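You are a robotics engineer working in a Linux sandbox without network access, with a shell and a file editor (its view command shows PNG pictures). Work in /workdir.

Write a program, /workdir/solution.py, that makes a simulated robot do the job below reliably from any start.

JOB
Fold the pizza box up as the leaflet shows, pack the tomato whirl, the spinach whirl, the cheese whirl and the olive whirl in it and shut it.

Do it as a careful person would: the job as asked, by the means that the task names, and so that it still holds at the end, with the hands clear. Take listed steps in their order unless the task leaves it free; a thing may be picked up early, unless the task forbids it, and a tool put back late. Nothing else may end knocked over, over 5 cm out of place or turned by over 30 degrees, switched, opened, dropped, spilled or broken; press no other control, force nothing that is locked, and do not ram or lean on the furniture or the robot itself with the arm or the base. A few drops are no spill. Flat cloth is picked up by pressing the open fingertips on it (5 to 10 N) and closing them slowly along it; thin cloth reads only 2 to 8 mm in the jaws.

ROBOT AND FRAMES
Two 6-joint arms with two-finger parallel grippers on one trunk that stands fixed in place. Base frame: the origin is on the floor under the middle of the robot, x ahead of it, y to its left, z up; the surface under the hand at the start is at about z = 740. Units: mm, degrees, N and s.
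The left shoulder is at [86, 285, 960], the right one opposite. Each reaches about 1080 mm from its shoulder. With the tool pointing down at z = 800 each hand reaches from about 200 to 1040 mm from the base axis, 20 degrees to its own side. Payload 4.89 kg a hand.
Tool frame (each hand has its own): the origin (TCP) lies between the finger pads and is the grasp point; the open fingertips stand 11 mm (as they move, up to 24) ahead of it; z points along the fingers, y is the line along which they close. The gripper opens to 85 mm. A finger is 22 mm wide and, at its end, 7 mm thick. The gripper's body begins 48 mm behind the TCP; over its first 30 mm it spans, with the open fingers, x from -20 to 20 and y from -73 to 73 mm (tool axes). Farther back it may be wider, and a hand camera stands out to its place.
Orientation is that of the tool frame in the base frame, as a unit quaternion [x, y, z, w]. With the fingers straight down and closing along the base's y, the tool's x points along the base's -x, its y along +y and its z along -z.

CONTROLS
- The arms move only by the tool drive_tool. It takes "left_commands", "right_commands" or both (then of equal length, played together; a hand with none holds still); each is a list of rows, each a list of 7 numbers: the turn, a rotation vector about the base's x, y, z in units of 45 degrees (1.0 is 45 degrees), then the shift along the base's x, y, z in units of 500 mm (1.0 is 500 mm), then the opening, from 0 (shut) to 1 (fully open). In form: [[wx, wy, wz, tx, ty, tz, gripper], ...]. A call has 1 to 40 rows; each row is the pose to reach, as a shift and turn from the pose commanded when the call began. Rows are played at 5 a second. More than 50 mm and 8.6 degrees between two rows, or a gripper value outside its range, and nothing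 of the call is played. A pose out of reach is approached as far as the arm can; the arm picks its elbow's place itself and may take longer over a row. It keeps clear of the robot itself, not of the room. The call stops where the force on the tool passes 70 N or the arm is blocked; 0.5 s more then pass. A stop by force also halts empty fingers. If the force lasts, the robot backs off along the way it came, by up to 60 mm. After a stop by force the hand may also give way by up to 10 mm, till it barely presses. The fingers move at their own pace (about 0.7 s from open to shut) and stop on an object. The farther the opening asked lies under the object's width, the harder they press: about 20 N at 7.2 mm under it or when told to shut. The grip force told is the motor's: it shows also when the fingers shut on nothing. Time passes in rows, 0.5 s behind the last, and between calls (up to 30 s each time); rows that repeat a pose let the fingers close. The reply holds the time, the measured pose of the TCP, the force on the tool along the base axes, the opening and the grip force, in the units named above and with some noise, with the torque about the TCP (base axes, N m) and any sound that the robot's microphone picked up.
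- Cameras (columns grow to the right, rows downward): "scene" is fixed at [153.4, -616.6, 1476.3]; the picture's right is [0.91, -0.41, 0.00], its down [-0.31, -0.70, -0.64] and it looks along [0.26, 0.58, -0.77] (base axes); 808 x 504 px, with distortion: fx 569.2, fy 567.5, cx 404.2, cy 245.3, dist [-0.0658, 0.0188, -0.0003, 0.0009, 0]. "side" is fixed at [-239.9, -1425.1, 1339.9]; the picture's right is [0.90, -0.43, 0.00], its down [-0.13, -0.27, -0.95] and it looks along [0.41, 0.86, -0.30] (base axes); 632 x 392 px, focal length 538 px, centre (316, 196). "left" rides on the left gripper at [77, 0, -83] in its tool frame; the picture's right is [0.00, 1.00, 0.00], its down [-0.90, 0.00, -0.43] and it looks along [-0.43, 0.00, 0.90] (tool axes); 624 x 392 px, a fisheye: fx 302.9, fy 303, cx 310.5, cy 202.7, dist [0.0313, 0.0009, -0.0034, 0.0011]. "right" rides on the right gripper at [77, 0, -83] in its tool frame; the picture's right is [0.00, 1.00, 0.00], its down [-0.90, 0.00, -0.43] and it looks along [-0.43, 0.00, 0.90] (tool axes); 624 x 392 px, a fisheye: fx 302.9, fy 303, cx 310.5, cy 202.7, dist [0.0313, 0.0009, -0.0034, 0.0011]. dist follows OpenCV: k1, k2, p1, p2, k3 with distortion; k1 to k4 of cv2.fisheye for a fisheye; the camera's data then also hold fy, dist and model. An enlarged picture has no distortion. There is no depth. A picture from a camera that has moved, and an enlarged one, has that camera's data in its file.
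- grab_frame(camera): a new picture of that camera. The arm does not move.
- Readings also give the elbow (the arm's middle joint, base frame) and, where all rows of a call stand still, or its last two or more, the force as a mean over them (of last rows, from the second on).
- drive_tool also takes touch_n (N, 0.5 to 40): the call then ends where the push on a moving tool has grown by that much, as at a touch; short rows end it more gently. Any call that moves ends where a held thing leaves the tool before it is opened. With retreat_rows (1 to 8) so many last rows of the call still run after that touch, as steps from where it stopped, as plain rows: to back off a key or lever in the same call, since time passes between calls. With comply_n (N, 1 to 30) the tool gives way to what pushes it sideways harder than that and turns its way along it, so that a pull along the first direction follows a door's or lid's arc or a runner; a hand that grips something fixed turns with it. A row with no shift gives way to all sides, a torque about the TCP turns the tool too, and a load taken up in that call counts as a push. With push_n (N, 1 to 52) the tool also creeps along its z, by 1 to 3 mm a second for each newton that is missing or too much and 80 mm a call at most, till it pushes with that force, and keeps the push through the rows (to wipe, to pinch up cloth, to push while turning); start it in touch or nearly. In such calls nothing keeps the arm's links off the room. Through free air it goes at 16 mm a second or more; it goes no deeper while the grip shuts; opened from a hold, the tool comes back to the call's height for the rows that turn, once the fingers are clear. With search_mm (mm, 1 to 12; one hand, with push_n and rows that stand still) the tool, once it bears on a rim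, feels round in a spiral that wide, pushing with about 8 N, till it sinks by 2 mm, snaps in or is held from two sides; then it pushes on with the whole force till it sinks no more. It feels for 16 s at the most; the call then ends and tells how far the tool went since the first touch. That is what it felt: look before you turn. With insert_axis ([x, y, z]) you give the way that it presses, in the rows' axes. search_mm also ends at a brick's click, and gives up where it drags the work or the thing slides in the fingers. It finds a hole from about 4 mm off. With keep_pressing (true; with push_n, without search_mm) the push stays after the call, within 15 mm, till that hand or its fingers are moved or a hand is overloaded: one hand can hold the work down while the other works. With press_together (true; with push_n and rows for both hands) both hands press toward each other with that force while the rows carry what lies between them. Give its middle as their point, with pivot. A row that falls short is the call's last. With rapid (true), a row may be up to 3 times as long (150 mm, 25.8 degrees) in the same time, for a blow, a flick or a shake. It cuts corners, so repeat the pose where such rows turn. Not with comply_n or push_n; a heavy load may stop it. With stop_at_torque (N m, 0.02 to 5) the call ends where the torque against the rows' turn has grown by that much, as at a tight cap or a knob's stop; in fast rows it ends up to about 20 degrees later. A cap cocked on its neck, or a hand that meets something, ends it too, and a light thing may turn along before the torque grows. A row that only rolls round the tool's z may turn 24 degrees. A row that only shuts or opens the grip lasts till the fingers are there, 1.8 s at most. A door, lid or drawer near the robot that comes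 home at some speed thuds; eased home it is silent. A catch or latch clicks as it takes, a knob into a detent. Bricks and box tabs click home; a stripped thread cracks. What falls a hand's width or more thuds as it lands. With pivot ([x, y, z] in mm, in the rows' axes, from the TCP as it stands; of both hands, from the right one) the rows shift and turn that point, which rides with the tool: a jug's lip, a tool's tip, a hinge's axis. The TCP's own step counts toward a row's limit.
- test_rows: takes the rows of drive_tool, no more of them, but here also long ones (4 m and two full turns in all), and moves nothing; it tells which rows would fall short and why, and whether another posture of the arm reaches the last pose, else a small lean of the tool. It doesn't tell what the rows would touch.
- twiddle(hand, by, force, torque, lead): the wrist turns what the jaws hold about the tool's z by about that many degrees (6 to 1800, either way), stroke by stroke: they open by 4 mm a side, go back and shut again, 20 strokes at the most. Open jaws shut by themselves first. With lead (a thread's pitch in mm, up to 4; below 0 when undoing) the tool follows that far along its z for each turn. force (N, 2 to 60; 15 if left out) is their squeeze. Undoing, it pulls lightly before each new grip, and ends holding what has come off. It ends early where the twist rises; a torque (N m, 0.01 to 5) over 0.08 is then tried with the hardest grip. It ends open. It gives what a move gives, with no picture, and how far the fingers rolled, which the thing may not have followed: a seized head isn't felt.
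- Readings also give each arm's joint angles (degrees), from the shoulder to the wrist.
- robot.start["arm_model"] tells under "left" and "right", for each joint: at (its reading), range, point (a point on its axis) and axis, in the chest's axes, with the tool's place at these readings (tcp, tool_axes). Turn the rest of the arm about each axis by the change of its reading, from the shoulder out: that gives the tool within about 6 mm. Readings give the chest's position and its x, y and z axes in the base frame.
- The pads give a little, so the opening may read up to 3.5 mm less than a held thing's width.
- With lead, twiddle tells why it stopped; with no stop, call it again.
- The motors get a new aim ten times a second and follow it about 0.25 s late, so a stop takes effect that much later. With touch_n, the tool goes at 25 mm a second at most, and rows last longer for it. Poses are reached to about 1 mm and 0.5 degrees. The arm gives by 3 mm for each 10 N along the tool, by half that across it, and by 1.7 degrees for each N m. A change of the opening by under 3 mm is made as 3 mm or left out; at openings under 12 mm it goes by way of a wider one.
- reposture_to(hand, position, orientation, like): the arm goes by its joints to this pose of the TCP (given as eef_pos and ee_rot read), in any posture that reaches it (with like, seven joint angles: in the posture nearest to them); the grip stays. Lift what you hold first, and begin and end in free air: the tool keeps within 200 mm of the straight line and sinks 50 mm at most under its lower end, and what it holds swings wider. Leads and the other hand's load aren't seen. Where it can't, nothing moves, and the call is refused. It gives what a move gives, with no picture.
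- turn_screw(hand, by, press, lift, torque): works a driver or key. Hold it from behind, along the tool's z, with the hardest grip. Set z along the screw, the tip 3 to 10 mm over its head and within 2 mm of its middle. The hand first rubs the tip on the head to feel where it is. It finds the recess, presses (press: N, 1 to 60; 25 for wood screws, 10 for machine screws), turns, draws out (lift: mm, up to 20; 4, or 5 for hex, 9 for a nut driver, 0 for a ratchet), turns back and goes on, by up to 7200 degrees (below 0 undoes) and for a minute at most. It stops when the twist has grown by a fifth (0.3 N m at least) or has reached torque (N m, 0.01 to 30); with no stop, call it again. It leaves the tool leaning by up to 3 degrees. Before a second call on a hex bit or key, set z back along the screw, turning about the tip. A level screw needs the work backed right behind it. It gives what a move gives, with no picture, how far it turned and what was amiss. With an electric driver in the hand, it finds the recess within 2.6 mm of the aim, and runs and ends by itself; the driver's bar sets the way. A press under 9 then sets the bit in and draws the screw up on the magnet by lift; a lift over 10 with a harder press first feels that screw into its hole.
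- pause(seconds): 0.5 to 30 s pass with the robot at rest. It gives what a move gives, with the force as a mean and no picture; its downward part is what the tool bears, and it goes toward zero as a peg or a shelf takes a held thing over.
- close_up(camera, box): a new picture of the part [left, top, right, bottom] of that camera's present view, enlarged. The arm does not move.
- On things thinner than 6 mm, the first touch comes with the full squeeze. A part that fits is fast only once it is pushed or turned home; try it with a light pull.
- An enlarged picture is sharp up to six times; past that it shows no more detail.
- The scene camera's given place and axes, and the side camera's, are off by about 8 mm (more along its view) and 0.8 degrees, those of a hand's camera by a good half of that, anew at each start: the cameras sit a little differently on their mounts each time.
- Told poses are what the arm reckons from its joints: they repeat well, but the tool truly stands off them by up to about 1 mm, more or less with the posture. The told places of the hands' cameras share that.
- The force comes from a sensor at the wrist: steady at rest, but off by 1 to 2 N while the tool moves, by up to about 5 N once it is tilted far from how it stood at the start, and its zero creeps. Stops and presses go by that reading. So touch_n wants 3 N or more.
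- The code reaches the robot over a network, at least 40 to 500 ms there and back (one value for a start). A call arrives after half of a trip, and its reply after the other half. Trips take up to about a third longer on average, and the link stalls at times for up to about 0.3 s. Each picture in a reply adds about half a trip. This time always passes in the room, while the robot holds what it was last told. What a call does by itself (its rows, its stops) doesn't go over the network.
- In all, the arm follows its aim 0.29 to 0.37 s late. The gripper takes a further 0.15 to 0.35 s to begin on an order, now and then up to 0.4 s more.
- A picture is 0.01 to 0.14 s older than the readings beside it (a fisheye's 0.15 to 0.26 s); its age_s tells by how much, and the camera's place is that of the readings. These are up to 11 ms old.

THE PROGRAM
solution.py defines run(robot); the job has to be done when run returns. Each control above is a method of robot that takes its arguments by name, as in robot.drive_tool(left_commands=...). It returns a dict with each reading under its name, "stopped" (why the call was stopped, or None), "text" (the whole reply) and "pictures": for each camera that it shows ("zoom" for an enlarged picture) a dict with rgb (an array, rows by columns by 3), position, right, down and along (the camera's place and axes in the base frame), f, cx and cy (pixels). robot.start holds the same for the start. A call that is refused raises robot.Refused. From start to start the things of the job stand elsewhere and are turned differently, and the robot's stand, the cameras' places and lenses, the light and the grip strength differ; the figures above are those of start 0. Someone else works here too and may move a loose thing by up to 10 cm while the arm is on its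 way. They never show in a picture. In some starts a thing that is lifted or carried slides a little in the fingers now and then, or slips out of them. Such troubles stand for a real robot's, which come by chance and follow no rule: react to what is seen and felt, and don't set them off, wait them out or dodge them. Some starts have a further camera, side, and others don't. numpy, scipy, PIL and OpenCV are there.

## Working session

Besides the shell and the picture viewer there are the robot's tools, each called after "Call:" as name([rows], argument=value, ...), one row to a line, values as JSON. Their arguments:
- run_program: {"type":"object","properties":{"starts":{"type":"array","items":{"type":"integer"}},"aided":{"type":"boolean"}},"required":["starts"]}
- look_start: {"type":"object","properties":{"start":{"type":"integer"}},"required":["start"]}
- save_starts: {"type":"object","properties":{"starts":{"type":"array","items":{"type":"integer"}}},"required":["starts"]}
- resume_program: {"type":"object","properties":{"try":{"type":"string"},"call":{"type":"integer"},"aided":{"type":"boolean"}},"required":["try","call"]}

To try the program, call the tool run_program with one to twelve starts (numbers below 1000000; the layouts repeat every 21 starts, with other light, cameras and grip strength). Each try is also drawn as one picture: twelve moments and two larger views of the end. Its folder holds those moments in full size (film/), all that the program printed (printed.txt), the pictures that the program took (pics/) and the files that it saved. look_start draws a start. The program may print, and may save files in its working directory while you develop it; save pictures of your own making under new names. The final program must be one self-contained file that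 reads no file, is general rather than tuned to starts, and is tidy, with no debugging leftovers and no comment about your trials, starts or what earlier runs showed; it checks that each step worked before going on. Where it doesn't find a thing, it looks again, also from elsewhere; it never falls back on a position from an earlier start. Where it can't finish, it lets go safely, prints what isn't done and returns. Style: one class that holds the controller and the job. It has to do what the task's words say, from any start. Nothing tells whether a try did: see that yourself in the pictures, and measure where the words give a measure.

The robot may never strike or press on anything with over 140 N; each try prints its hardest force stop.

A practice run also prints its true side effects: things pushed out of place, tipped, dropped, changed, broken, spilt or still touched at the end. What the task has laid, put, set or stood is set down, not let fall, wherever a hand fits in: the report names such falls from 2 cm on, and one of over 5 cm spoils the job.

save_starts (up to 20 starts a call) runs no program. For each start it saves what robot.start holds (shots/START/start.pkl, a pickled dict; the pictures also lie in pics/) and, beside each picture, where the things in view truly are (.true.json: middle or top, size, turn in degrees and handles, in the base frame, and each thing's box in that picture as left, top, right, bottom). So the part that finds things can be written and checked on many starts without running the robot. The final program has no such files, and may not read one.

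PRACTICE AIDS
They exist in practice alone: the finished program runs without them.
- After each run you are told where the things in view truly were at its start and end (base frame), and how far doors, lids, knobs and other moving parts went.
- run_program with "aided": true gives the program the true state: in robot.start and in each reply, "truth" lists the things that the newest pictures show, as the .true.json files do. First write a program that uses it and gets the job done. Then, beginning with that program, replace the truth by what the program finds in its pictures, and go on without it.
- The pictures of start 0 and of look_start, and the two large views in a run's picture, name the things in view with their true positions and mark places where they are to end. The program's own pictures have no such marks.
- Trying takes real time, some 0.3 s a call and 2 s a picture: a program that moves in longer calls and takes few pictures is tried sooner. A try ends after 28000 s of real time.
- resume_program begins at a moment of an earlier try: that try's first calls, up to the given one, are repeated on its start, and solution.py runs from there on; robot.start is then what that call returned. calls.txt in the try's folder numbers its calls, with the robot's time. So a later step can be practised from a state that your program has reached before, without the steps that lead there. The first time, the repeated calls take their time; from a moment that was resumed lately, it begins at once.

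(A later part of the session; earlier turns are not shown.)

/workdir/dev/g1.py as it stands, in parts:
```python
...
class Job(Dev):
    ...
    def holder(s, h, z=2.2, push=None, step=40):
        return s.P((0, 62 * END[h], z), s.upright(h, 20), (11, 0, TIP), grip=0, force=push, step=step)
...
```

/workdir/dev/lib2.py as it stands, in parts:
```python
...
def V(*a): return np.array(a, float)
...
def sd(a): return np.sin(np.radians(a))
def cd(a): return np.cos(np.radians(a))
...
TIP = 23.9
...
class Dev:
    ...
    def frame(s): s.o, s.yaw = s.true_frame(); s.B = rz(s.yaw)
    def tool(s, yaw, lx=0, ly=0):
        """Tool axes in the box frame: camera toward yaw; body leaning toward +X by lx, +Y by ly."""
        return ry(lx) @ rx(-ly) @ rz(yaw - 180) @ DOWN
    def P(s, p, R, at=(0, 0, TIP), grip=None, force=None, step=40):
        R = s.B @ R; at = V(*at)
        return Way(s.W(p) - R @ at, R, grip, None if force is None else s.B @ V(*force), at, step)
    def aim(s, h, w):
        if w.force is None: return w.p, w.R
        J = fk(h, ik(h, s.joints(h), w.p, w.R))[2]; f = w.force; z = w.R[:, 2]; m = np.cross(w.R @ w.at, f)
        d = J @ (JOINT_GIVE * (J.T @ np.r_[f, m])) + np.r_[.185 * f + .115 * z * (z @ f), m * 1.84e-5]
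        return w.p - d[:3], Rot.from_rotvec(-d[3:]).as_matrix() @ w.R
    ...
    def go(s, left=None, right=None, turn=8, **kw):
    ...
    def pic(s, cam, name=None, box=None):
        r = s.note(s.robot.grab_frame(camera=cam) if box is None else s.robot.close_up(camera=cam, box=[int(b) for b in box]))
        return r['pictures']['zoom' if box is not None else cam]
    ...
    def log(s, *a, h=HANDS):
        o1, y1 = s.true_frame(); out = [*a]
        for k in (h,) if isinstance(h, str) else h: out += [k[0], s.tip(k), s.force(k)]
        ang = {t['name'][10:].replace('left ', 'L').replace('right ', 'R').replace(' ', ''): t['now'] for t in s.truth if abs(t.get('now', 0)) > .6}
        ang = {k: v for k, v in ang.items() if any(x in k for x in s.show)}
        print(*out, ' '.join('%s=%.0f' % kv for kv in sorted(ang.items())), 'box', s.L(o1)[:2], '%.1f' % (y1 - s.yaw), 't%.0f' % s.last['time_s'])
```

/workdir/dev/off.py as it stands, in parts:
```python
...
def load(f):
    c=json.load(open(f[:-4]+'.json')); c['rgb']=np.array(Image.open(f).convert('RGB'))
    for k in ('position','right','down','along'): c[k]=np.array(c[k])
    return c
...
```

```bash
cd /workdir && python3 - <<'E'
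import pickle,json,glob
for s in (5,26,47,68,89):
    st=pickle.load(open(f'shots/{s}/start.pkl','rb')); t=json.load(open(glob.glob(f'shots/{s}/pics/*scene*.true.json')[0]))['things']
    print(s,st['pictures']['scene']['f'],st['pictures']['scene']['position'],st['left_eef_pos'],[ (x['name'],x['centre'],x['yaw']) for x in t if x['name'] in('pizza box','tomato whirl')], list(st['pictures']))
E
```

```text
5 484.5 [ 271.7 -643.3 1422.1] [504.8, 404.8, 973.2] [('pizza box', [621.0, -59.0, 741.0], 176.0), ('tomato whirl', [577.0, 349.0, 761.0], 125.0)] ['scene', 'right', 'left', 'side']
26 643.4 [ -291.2 -1110.8  1711.5] [501.4, 396.6, 1032.4] [('pizza box', [621.0, -59.0, 741.0], 176.0), ('tomato whirl', [577.0, 349.0, 761.0], 125.0)] ['scene', 'right', 'left', 'side']
47 643.4 [ 214.7 -966.8 1574.5] [407.2, 385.0, 1061.2] [('pizza box', [621.0, -59.0, 741.0], 176.0), ('tomato whirl', [577.0, 349.0, 761.0], 125.0)] ['scene', 'right', 'left', 'side']
68 643.4 [ 101.4  427.6 1529.7] [481.9, 431.9, 1007.0] [('pizza box', [621.0, -59.0, 741.0], 176.0), ('tomato whirl', [577.0, 349.0, 761.0], 125.0)] ['scene', 'right', 'left', 'side']
89 529.3 [ 386.7 -661.4 1460.2] [651.3, 428.2, 982.5] [('pizza box', [621.0, -59.0, 741.0], 176.0), ('tomato whirl', [577.0, 349.0, 761.0], 125.0)] ['scene', 'right', 'left', 'side']
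```

```bash
cd /workdir && cat dev/lib2.py && cat dev/g1.py && cat dev/h1.py && cat mk.sh last.sh
```

```text
import numpy as np, cv2, pickle, time
from collections import namedtuple
from scipy.spatial.transform import Rotation as Rot
from PIL import Image
np.set_printoptions(precision=1, suppress=True, linewidth=200)
def V(*a): return np.array(a, float)
def rot(axis, a): return Rot.from_rotvec(np.radians(a) * np.array(axis, float)).as_matrix()
def rx(a): return rot((1, 0, 0), a)
def ry(a): return rot((0, 1, 0), a)
def rz(a): return rot((0, 0, 1), a)
def sd(a): return np.sin(np.radians(a))
def cd(a): return np.cos(np.radians(a))
def rotvec(R): return Rot.from_matrix(R).as_rotvec()
DOWN = np.diag([-1., 1, -1])
TIP = 23.9
JOINTS = [0, 1, 3, 4, 5, 6]
JOINT_GIVE = V(.00022, .00041, .0001, .0022, .002, .008) / 1000
Way = namedtuple('Way', 'p R grip force at step')
HANDS = ('left', 'right')

def project(c, P):
    d = np.asarray(P, float) - c['position']
    x, y, z = d @ np.array(c['right']), d @ np.array(c['down']), d @ np.array(c['along'])
    k = c.get('dist'); fy = c.get('fy', c['f'])
    if c.get('model') == 'fisheye':
        r = np.hypot(x, y) + 1e-9; t = np.arctan2(r, z); t2 = t * t
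        td = t * (1 + t2 * (k[0] + t2 * (k[1] + t2 * (k[2] + t2 * k[3]))))
        a, b = x / r * td, y / r * td
    else:
        a, b = x / z, y / z
        if k is not None:
            r2 = a * a + b * b; m = 1 + r2 * (k[0] + r2 * (k[1] + r2 * k[4]))
            a, b = a * m + 2 * k[2] * a * b + k[3] * (r2 + 2 * a * a), b * m + k[2] * (r2 + 2 * b * b) + 2 * k[3] * a * b
    return np.stack([c['f'] * a + c['cx'], fy * b + c['cy']], -1)

ZERO = {
 'left': ([(0,0,-1),(0,1,0),(0,1,0),(0,-1,0),(1,0,0),(0,1,0)], [(60,420,0),(60,282,0),(60,413,425),(60,413,817),(60,286,817),(160,186,817)], (160,44,817), [[-1,0,0],[0,0,-1],[0,-1,0]]),
 'right': ([(0,0,1),(0,1,0),(0,1,0),(0,-1,0),(-1,0,0),(0,1,0)], [(60,-420,0),(60,-282,0),(60,-413,425),(60,-413,817),(60,-286,817),(160,-186,817)], (160,-44,817), [[-1,0,0],[0,0,1],[0,1,0]])}
def fk(h, q):
    axes, pts, tcp, R0 = ZERO[h]; R = np.eye(3); t = V(0, 0, 960); A = []; Q = []
    for a, p, qi in zip(axes, pts, q):
        a, p = V(*a), V(*p); A.append(R @ a); Q.append(R @ p + t)
        Ri = rot(a, qi); t = t + R @ (p - Ri @ p); R = R @ Ri
    P = R @ V(*tcp) + t; A = np.array(A); Q = np.array(Q)
    return P, R @ np.array(R0, float), np.vstack([np.cross(A, P - Q).T, A.T]), Q
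def ik(h, q, p, R, n=8):
    q = np.array(q, float)
    for _ in range(n):
        P, Rq, J, _ = fk(h, q); S = V(1, 1, 1, 200, 200, 200)
        e = np.r_[p - P, rotvec(R @ Rq.T)] * S; Js = J * S[:, None]
        if np.abs(e).max() < .5: break
        dq = np.degrees(np.linalg.solve(Js.T @ Js + 100 * np.eye(6), Js.T @ e)); q += dq * min(1, 25 / np.abs(dq).max())
    return q

PIV = {'front wall': (0, 86.5), 'back wall': (0, -86.5), 'left side': (81.5, 0), 'right side': (-81.5, 0), 'pizza box': (0, 0)}
class Dev:
    def __init__(s, robot):
        s.robot = robot; s.last = robot.start; s.cmd = {}; s.grip = {}; s.T = {}; s.truth = []; s.show = ['']; s.way = {}
        s.note(robot.start)
        for h in HANDS:
            s.sync(h); s.grip[h] = min(85., s.last[h + '_opening'])
            if s.grip[h] < 2: s.grip[h] = 0
    def note(s, r):
        if 'left_eef_pos' in r: s.last = r
        if r.get('truth'): s.truth = r['truth']
        for t in r.get('truth') or []: s.T[t['name'].replace('pizza box ', '')] = t
        return r
    def pose(s, h): return np.array(s.last[h + '_eef_pos'], float), Rot.from_quat(s.last[h + '_ee_rot']).as_matrix()
    def joints(s, h): return np.array(s.last[h + '_joint angles'])[JOINTS]
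    def sync(s, h): s.cmd[h] = s.pose(h)
    def force(s, h): return s.B.T @ np.array(s.last[h + '_wrist_force'])
    def W(s, p): return s.o + s.B @ np.array(p, float)
    def L(s, p): return s.B.T @ (np.array(p, float) - s.o)
    def true_frame(s):
        now = {t['name'].replace('pizza box ', ''): t for t in s.truth}
        a, b = [], []
        for n, q in PIV.items():
            if n in now: a.append(q); b.append(now[n].get('pivot', now[n]['centre'])[:2])
        if not a: print('no truths'); return s.o, s.yaw
        a, b = np.array(a, float), np.array(b, float); am, bm = a.mean(0), b.mean(0)
        H = (a - am).T @ (b - bm); yaw = np.degrees(np.arctan2(H[0, 1] - H[1, 0], H[0, 0] + H[1, 1]))
        if len(a) < 3: yaw = (s.T['pizza box']['yaw']) % 360 - 180
        return V(*(bm - rz(yaw)[:2, :2] @ am), 740), yaw
    def frame(s): s.o, s.yaw = s.true_frame(); s.B = rz(s.yaw)
    def tool(s, yaw, lx=0, ly=0):
        """Tool axes in the box frame: camera toward yaw; body leaning toward +X by lx, +Y by ly."""
        return ry(lx) @ rx(-ly) @ rz(yaw - 180) @ DOWN
    def P(s, p, R, at=(0, 0, TIP), grip=None, force=None, step=40):
        R = s.B @ R; at = V(*at)
        return Way(s.W(p) - R @ at, R, grip, None if force is None else s.B @ V(*force), at, step)
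    def aim(s, h, w):
        if w.force is None: return w.p, w.R
        J = fk(h, ik(h, s.joints(h), w.p, w.R))[2]; f = w.force; z = w.R[:, 2]; m = np.cross(w.R @ w.at, f)
        d = J @ (JOINT_GIVE * (J.T @ np.r_[f, m])) + np.r_[.185 * f + .115 * z * (z @ f), m * 1.84e-5]
        return w.p - d[:3], Rot.from_rotvec(-d[3:]).as_matrix() @ w.R
    def rows(s, ways, turn=8):
        n = max(map(len, ways.values())); seq = {h: [] for h in ways}
        cur = {h: (*s.cmd[h], s.grip[h]) for h in ways}
        for i in range(n):
            new = {}; k = 1
            for h, ws in ways.items():
                w = ws[min(i, len(ws) - 1)]; p, R = s.aim(h, w); new[h] = (p, R, cur[h][2] if w.grip is None else w.grip)
                k = max(k, np.linalg.norm(p - cur[h][0]) / w.step, np.degrees(np.linalg.norm(rotvec(R @ cur[h][1].T))) / turn)
            k = int(np.ceil(k - 1e-6))
            for h in ways:
                (p0, R0, _), (p1, R1, g) = cur[h], new[h]; rv = rotvec(R1 @ R0.T)
                seq[h] += [(p0 + (p1 - p0) * j / k, Rot.from_rotvec(rv * j / k).as_matrix() @ R0, g) for j in range(1, k + 1)]
            cur = new
        return seq
    def pack(s, seq):
        return {h + '_commands': [[*(rotvec(R @ s.cmd[h][1].T) / (np.pi / 4)).tolist(), *((p - s.cmd[h][0]) / 500).tolist(), float(np.clip(g / 85, 0, 1))] for p, R, g in v] for h, v in seq.items()}
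    def go(s, left=None, right=None, turn=8, **kw):
        ways = {h: w for h, w in (('left', left), ('right', right)) if w}
        seq = s.rows(ways, turn)
        for h in ways: s.way[h] = ways[h][-1]
        for k in range(0, len(next(iter(seq.values()))), 40):
            part = {h: v[k:k + 40] for h, v in seq.items()}
            r = s.note(s.robot.drive_tool(**s.pack(part), **kw))
            for h, v in part.items():
                s.cmd[h] = v[-1][:2]; s.grip[h] = v[-1][2]
                if r['stopped'] or 'push_n' in kw: s.sync(h)
            if r['stopped']: print('STOPPED', r['stopped']); break
            odd = [l for l in r['text'].split('\n') if l and ':' not in l[:22] and 'joints allow' not in l]
            if odd: print('  >>', ' '.join(odd)[:300])
        return r
    def pic(s, cam, name=None, box=None):
        r = s.note(s.robot.grab_frame(camera=cam) if box is None else s.robot.close_up(camera=cam, box=[int(b) for b in box]))
        return r['pictures']['zoom' if box is not None else cam]
    def zoom(s, cam, p, size):
        c = s.robot.start['pictures'][cam] if cam in ('scene', 'side') and cam in s.robot.start.get('pictures', {}) else s.pic(cam)
        P = s.W(p); u = project(c, np.array([P]))[0]; w = size * c['f'] / np.linalg.norm(P - c['position']) / 2
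        H, Wd = c['rgb'].shape[:2]
        return s.pic(cam, None, [max(0, u[0] - w), max(0, u[1] - w * .63), min(Wd, u[0] + w), min(H, u[1] + w * .63)])
    def tip(s, h, at=None):
        p, R = s.pose(h); return s.L(p + R @ (V(*at) if at is not None else s.way[h].at if h in s.way else V(0, 0, TIP)))
    def log(s, *a, h=HANDS):
        o1, y1 = s.true_frame(); out = [*a]
        for k in (h,) if isinstance(h, str) else h: out += [k[0], s.tip(k), s.force(k)]
        ang = {t['name'][10:].replace('left ', 'L').replace('right ', 'R').replace(' ', ''): t['now'] for t in s.truth if abs(t.get('now', 0)) > .6}
        ang = {k: v for k, v in ang.items() if any(x in k for x in s.show)}
        print(*out, ' '.join('%s=%.0f' % kv for kv in sorted(ang.items())), 'box', s.L(o1)[:2], '%.1f' % (y1 - s.yaw), 't%.0f' % s.last['time_s'])
HULL = np.array([(a * x, b * y, z) for x, y, z in ((11, 5.5, 0), (11, 5.5, -24), (7, 12, -7), (7, 12, -24)) for a in (1, -1) for b in (1, -1)], float)
END = {'left': 1, 'right': -1}
OTHER = {'left': 'right', 'right': 'left'}
class Job(Dev):
    def wait(s, t): s.note(s.robot.pause(seconds=t))
    def upright(s, h, lean=0): return s.tool(90 * END[h], 0, lean * END[h])
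    def holder(s, h, z=2.2, push=None, step=40):
        return s.P((0, 62 * END[h], z), s.upright(h, 20), (11, 0, TIP), grip=0, force=push, step=step)
    def hold(s, h):
        w = OTHER[h]
        s.go(**{w: [s.P((0, 110 * END[w], 110), s.upright(w), grip=0)], h: [s.holder(h, 110), s.holder(h, 14), s.holder(h, push=(0, 0, 42), step=8)]})
    def side(s, h, sg, N=20, top=137):
        o = OTHER[h]; y = 8 * END[h]; R = s.upright(h); at = (0, 5.5 * np.sign(R[0, 1] * -sg), TIP)
        def Q(r, z, f=None, step=40): return s.P((sg * (81.5 + r), y, z), R, at, 0, None if f is None else (sg * f[0], 0, f[1]), step)
        def A(a, r, n, m): return Q(r * cd(a) + 1.5 * sd(a), 1.5 + r * sd(a) - 1.5 * cd(a), (n * cd(a) + m * sd(a), n * sd(a) - m * cd(a)))
        def H(f): return s.holder(o, push=(-sg * f, 0, 42))
        s.go(**{h: [Q(56, 110), Q(56, 8), Q(56, 0, (0, 3), 5)]})
        arc = list(range(5, 81, 5))
        s.go(**{h: [Q(48.3, 0, (0, 3), 5), Q(48.3, 0, (N, 2), 4)] + [A(a, 48.3, N - a / 16, 5.2 * min(1, a / 22)) for a in arc],
                o: [H(0), H(N * .8)] + [H(.8 * (N - a / 16) * cd(a) + 4 * sd(a)) for a in arc]}); s.log('arc')
        s.go(**{h: [A(a, 42, 0, 4) for a in np.linspace(88, top, 7)]}); s.log('over', h=h)
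        s.wait(6)
        s.go(**{h: [A(a, 42, 0, 0) for a in np.linspace(top, 75, 6)] + [Q(25, 45), Q(25, 110)], o: [H(0)]}); s.log('free', h=h)
    def ear(s, h, sx, top=138, side=80):
        sy = END[h]; R = s.upright(h)
        u, m, y = V(sx * cd(side), 0, sd(side)), V(-sx * sd(side), 0, cd(side)), V(0, sy, 0)
        def Q(a, up=0):
            e, n = y * cd(a) + m * sd(a), y * sd(a) - m * cd(a)
            return s.P(V(sx * 81.5, sy * 83.2, 1.5) + np.interp(a, (60, 100), (18, 2)) * u + 38 * e + n * (1.5 + (HULL @ R.T @ -n).max()) + V(0, 0, up), R, grip=0)
        s.go(**{h: [Q(-15, 80), Q(-15)] + [Q(a) for a in np.linspace(0, top, 11)]}); s.log('ear', h=h)
        s.wait(4)
        s.go(**{h: [Q(a) for a in np.linspace(top, 62, 6)] + [Q(62, 80)]}); s.log('free', h=h)
    def edge_lift(s, h, sx, x, r, N, F, top, short):
        """Lifts an end of the blank by friction on its side edge."""
        o = OTHER[h]; sy = END[h]; R = s.tool(180); at = (11 * sx, 0, TIP)
        def Q(a, n=0, up=0, out=0, f=0, step=40):
            rr = r - short * min(1, a / 30)
            t = V(0, sy * sd(a), -cd(a)) * f
            return s.P((sx * (x + out), sy * (86.5 + rr * cd(a)), rr * sd(a) + up), R, at, 0, t + V(sx * n, 0, 3 if a == 0 and up == 0 else 0), step)
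        s.go(**{h: [Q(0, up=100, out=8), Q(0, up=8, out=8), Q(0, out=8, step=5)]}); s.log('down', h=h)
        s.go(**{h: [Q(0, step=4), Q(0, N, step=3)], o: [s.holder(o, push=(0, 0, 48)), s.holder(o, push=(-sx * N, 0, 48))]}); s.log('push')
        for a0 in range(0, top, 30):
            s.go(**{h: [Q(a, N, f=F * min(1, a / 25)) for a in range(a0 + 5, min(top, a0 + 30) + 1, 5)]}); s.log('arc', a0 + 30, h=h)
        s.wait(2)
        s.go(**{h: [Q(a, N, f=F * (a - 55) / 40) for a in range(top - 5, 54, -10)] + [Q(55, out=10), Q(55, out=10, up=50)], o: [s.holder(o, push=(-sx * N, 0, 48))] * 4 + [s.holder(o, push=(0, 0, 42))]}); s.log('free', h=h)
    def lift(s, h): s.go(**{h: [s.holder(h, 110)]})
    def roll(s):
        RL, RR = s.upright('left'), s.upright('right', 28); xl, xr = 35, -35
        def Lp(y, z, f=None, step=40): return s.P((xl, y, z), RL, (-11, 0, TIP), 0, f, step)
        def Rp(y, z, f=None, step=40): return s.P((xr, y, z), RR, (-11, 0, TIP), 0, f, step)
        s.go(left=[Lp(172, 120), Lp(172, 50)] + [Lp(88 + 100 * cd(a), 100 * sd(a) - 14) for a in range(45, 91, 9)]); s.log('up', h='left')
        for y, z in ((76, 85), (64, 80), (54, 72), (58, 68), (62, 66), (60, 62), (56, 57), (53, 53)):
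            s.go(left=[Lp(y, z, (0, 4 if z > 75 else 0, 6 if z < 75 else 2), 6)]); s.log('over', y, z, h='left')
        assert s.force('left')[2] < 15
        s.go(right=[s.holder('right', 60), Rp(0, 85), Rp(48, 75), Rp(48, 59, (0, -2, 4), 5)]); s.log('take')
        s.go(left=[Lp(45, 62), Lp(75, 62), Lp(75, 51, (0, 0, 25), 4)]); s.log('top')
        def B(a, f=6): return Rp(79.6 - 33 * cd(a) - 1.5 * sd(a), 49.5 - 33 * sd(a) + 1.5 * cd(a), (0, -f * sd(a), f * cd(a)))
        for a0 in (0, 30, 60):
            s.go(right=[B(a0 + 10 * k) for k in (0, 1, 2, 3)], left=[Lp(75, 51, (0, 3 + a0 / 20, 25))]); s.log('down', a0 + 30)
        s.go(right=[B(90, 16)._replace(step=2)], left=[Lp(75, 51, (0, 10, 25))]); s.log('home')
        s.wait(2)
        s.go(right=[Rp(50, 20, step=10)], left=[Lp(75, 51, (0, 0, 25))]); s.log('off')
        s.go(right=[Rp(30, 60), s.holder('right', 150)], left=[Lp(75, 70), Lp(100, 150)]); s.log('free'); s.pic('left'); s.pic('right')
def run(robot):
    d = Job(robot); d.frame(); d.show = ['side', 'ear']
    d.hold('right'); d.side('left', 1); d.lift('right'); d.frame()
    d.hold('left'); d.side('right', -1); d.frame()
    d.show = ['side', 'backear']
    d.ear('right', -1); d.ear('right', 1); d.lift('left'); d.frame()
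    d.show = ['side', 'frontear']
    d.hold('right'); d.ear('left', 1); d.ear('left', -1); d.frame()
    d.show = ['side', 'front', 'wall']
    d.edge_lift('left', -1, 76, 85, 10, 2.8, 90, 1.5)
    d.frame(); d.roll()
#!/bin/bash
cat /workdir/dev/lib2.py "$@" > /workdir/solution.py
#!/bin/bash
# prints the part of the newest try's log that the tool's reply leaves out
d=$(ls -d /workdir/runs/* | tail -1); echo $d; tail -1 $d/calls.txt; head -c -2500 $d/printed.txt | cut -c1-260
```

View /workdir/start0/pics/000_scene.png

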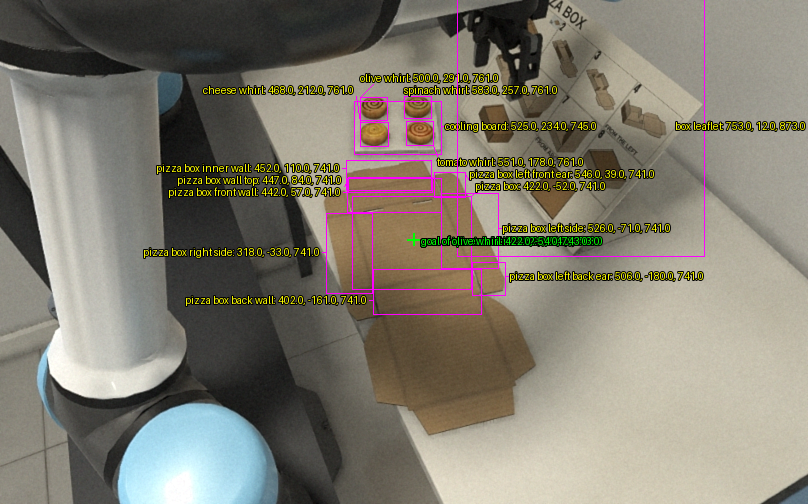

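```bash
cd /workdir && ls runs && ls runs/001_start*/pics | head -20; ls *.png; cat runs/019_start5/printed.txt | cut -c1-250 | tail -40
```

```text
003_start0
004_start10
005_start1
006_start1
007_start1
008_start1
009_start1
010_start5
011_start5
012_start5
013_start1
013_start5
014_start1
014_start5
015_start1
015_start5
016_start5
017_start5
018_start5
019_start5
m.png
m_leaf.png
m_scene0.png
m_scene1.png
r_a.png
r_b.png
r_c.png
over l [52.   8.2 31.5] [ 4.2 -1.7  2.9] Lbackear=-2 Lfrontear=-2 Lside=136 box [0. 0.] 0.0 t16
free l [106.3   7.8 110.3] [-0.6  0.3 -0.6] Lbackear=-1 Lfrontear=-1 Lside=80 box [0.2 0. ] 0.0 t26
arc l [-0.8 62.5  2.4] [ 5.  -2.7 48.6] r [-90.7  -8.3  46.7] [-6.7  0.1 10.4] Lbackear=-1 Lfrontear=-1 Lside=80 Rside=78 box [0.2 0. ] 0.0 t39
over r [-51.6  -8.3  31.3] [-2.8 -1.2  5.1] Lbackear=-1 Lfrontear=-1 Lside=80 Rbackear=-2 Rfrontear=-2 Rside=135 box [0.2 0. ] 0.0 t42
free r [-107.1   -7.6  110. ] [ 0.1 -0.6 -0.1] Lbackear=-1 Lfrontear=-1 Lside=80 Rbackear=-1 Rfrontear=-1 Rside=80 box [0.2 0.2] -0.0 t51
ear r [-45.9 -64.6   9.9] [ 0.2 -0.9  0.7] Lbackear=-1 Lside=80 Rbackear=141 Rside=88 box [0.2 0. ] 0.2 t55
free r [ -59.  -115.1  102.6] [-0.6 -0.2 -0.5] Lside=80 Rbackear=82 Rside=79 box [0.4 0. ] 0.2 t62
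ear r [ 46.3 -63.9  10.5] [-0.4 -1.3  1. ] Lbackear=140 Lside=86 Rbackear=82 Rside=79 box [0.4 0. ] 0.2 t67
free r [  58.5 -115.1  102.5] [ 0.5 -0.5  0. ] Lbackear=81 Lside=79 Rbackear=82 Rside=79 box [0.4 0.2] 0.2 t74
ear l [46.4 64.5  9.6] [-0.3  0.5  1.4] Lfrontear=142 Lside=90 Rfrontear=-1 Rside=79 box [0. 0.] 0.0 t85
free l [ 58.4 115.3 103.2] [-0.2 -0.9 -0.4] Lfrontear=82 Lside=80 Rside=79 box [0. 0.] 0.0 t92
ear l [-46.3  64.9   9.9] [0.  1.3 1.2] Lfrontear=82 Lside=80 Rfrontear=141 Rside=89 box [0.2 0. ] -0.0 t97
free l [-59.1 114.9 102.2] [-0.3 -1.1  0. ] Lfrontear=82 Lside=80 Rfrontear=82 Rside=79 box [0.2 0. ] -0.0 t104
down l [-85.  171.9   0.2] [-3.2  0.7  7.5] Lside=80 Rfrontear=82 Rside=79 box [0. 0.] 0.0 t108
push l [-76.1 171.7   0.3] [-11.7   0.1   7. ] r [ -0.2 -62.7   2.2] [ 8.1 -2.1 54.4] Lside=80 Rfrontear=82 Rside=79 box [0.2 0. ] 0.0 t110
arc 30 l [-74.2 160.2  41.2] [-7.5  3.  -1.7] Lside=80 Rfrontear=82 Rside=79 frontwall=26 innerwall=4 walltop=6 box [0.8 0. ] -0.7 t112
arc 60 l [-74.2 128.2  72.1] [-6.6  1.8 -0.2] Lside=80 Rfrontear=82 Rside=79 frontwall=56 innerwall=4 walltop=6 box [1.  0.1] -0.7 t114
arc 90 l [-74.3  87.1  83.2] [-9.4  1.2 -0.9] Lfrontear=89 Lside=78 Rfrontear=89 Rside=78 frontwall=86 innerwall=4 walltop=6 box [1.  0.1] -0.7 t116
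free l [-86.8 134.4 117.8] [-0.  -1.1  0.2] Lfrontear=82 Lside=78 Rfrontear=82 Rside=78 innerwall=1 walltop=1 box [ 1.1 -0.3] -0.9 t121
up l [34.9 88.3 85.6] [-1.4  1.1 -0.4] Lfrontear=89 Lside=77 Rfrontear=89 Rside=77 frontwall=87 innerwall=3 walltop=4 box [-0.1  0.1] 0.1 t126
over 76 85 l [34.8 75.3 84. ] [-0.2  2.9  1.9] Lfrontear=102 Lside=77 Rfrontear=102 Rside=77 frontwall=93 innerwall=7 walltop=9 box [-0.1  0.1] 0.1 t127
over 64 80 l [35.1 63.9 80.1] [-0.9  3.5  1.4] Lfrontear=120 Lside=76 Rfrontear=120 Rside=76 frontwall=96 innerwall=12 walltop=17 box [-0.1  0.1] 0.1 t129
over 54 72 l [34.6 54.  70.4] [1.  1.3 4.8] Lfrontear=117 Lside=75 Rfrontear=120 Rside=76 frontwall=96 innerwall=12 walltop=39 box [-0.1  0.1] 0.1 t130
over 58 68 l [34.8 56.8 67.5] [-0.8 -0.7  6.1] Lfrontear=111 Lside=74 Rfrontear=112 Rside=76 frontwall=95 innerwall=12 walltop=43 box [-0.1  0.1] 0.1 t131
over 62 66 l [34.3 61.7 65.5] [-1.4 -0.4  6.2] Lfrontear=110 Lside=74 Rfrontear=110 Rside=76 frontwall=95 innerwall=11 walltop=44 box [-0.1  0.1] 0.1 t132
over 60 62 l [34.7 59.6 62.4] [-0.1  0.4  7.7] Lfrontear=113 Lside=76 Rfrontear=113 Rside=77 frontwall=95 innerwall=11 walltop=51 box [-0.1  0.1] 0.1 t134
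over 56 57 l [34.4 58.  60. ] [-3.3  7.7 13.4] Lfrontear=116 Lside=78 Rfrontear=119 Rside=77 frontwall=95 innerwall=12 walltop=55 box [-0.1  0.1] 0.1 t135
over 53 53 l [34.7 57.5 58.9] [-6.4 14.8 20.6] Lfrontear=118 Lside=78 Rfrontear=120 Rside=77 frontwall=95 innerwall=13 walltop=56 box [-0.1 -0.1] 0.1 t136
Traceback (most recent call last):
  File "solution.py", line 215, in run
    d.frame(); d.roll()
               ~~~~~~^^
  File "solution.py", line 195, in roll
    assert s.force('left')[2] < 15
           ^^^^^^^^^^^^^^^^^^^^^^^
AssertionErrorls: cannot access 'runs/001_start*/pics': No such file or directory
```

View /workdir/m_leaf.png

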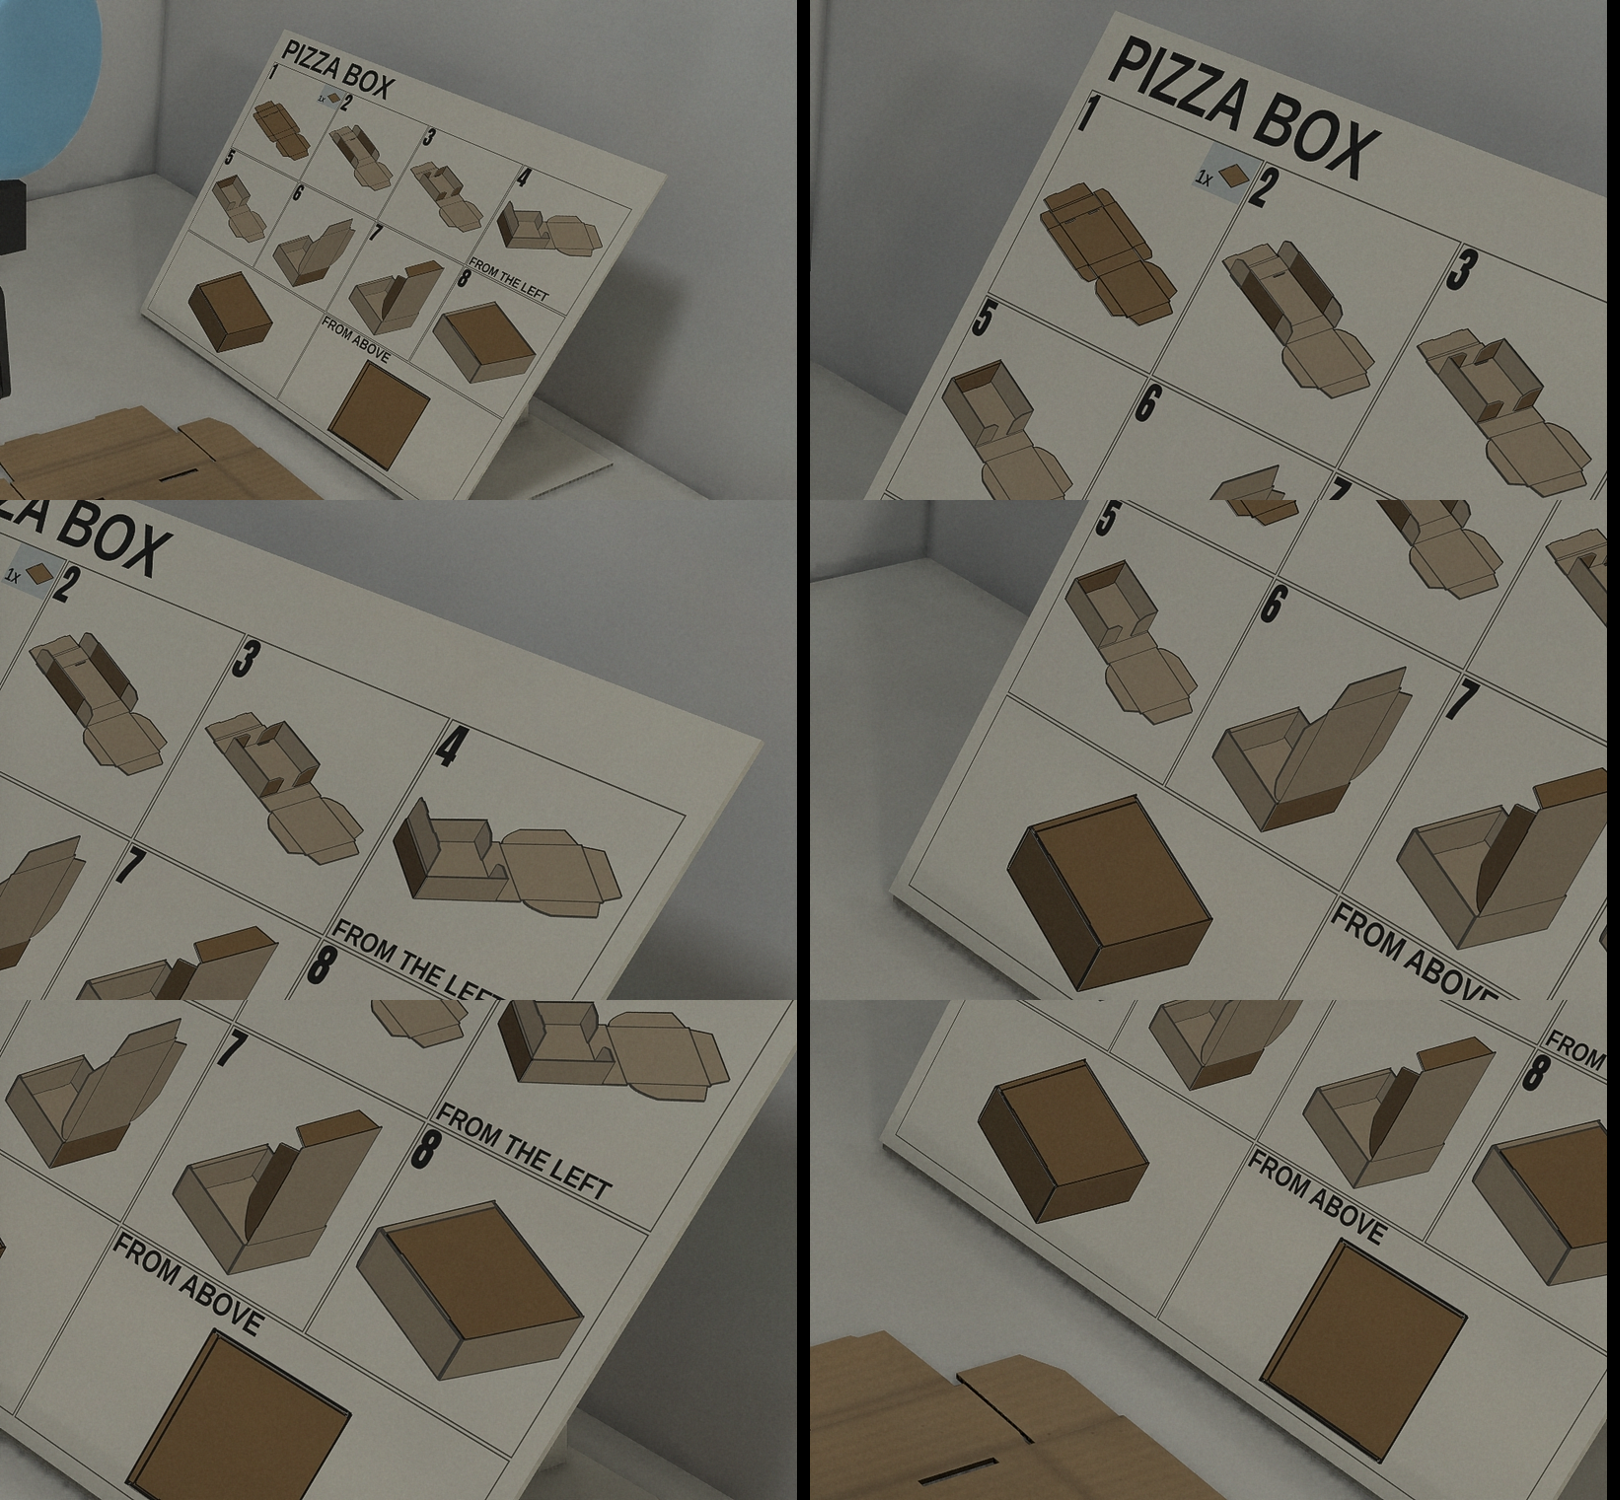

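```bash
cd /workdir && tail -22 runs/019_start5/calls.txt | cut -c1-120; cat dev/h2.py
cat > dev/g2.py <<'EOF'
class Job(Job):
    def roll(s, W=84):
        RL, RR = s.tool(90, 10, 0), s.tool(-90, -12, -25); xl, xr = 42, -40
        def Lp(y, z, f=None, step=40, at=-11): return s.P((xl, y, z), RL, (at, 5.5 * np.sign(RL[0, 1]), TIP), 0, f, step)
        def Rp(y, z, f=None, step=40): return s.P((xr, y, z), RR, (-11, 0, TIP), 0, f, step)
        s.go(left=[Lp(175, 120), Lp(175, 55)] + [Lp(88 + 103 * cd(a), 103 * sd(a) - 10) for a in range(45, 91, 9)]); s.log('up', h='left')
        s.go(left=[Lp(76, 95, (0, 3, 0), 8), Lp(58, 95, (0, 3, 3), 8)]); s.log('lean', h='left')
        s.go(left=[Lp(46, 95, (0, 3, 5), 6)]); s.log('over', h='left')
        c = V(86.5 + 48 * cd(W), 1.5 + 48 * sd(W))
        def E(a): return Lp(c[0] - 54.5 * sd(a), c[1] + 54.5 * cd(a) + 1.5 * sd(a), (0, 0, 4 / sd(a)), 6, -2)
        for a in (35, 45, 55, 65, 75, 85):
            s.go(left=[E(a)]); s.log('bend', a, h='left')
        s.pic('right')
def run(robot):
    d = Job(robot); d.pic('scene'); d.frame(); d.show = ['side', 'front', 'wall']
    d.cmd['right'] = d.aim('right', d.holder('right', push=(0, 0, 42)))
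    d.roll()
EOF
./mk.sh dev/g1.py dev/g2.py
```

```text
22 84.8 s drive_tool
23 89.5 s pause
24 92.1 s drive_tool
25 96.6 s drive_tool
26 101.3 s pause
27 103.7 s drive_tool
28 108.0 s drive_tool
29 109.7 s drive_tool
30 111.8 s drive_tool
31 113.9 s drive_tool
32 116.0 s drive_tool
33 118.6 s pause
34 120.9 s drive_tool
35 125.8 s drive_tool
36 127.2 s drive_tool
37 128.7 s drive_tool
38 130.2 s drive_tool
39 131.3 s drive_tool
40 132.4 s drive_tool
41 133.5 s drive_tool
42 134.8 s drive_tool
43 135.9 s drive_tool
def run(robot):
    d = Job(robot); d.pic('scene'); d.frame(); d.show = ['side', 'front', 'wall']
    d.cmd['right'] = d.aim('right', d.holder('right', push=(0, 0, 42)))
    d.roll()
```

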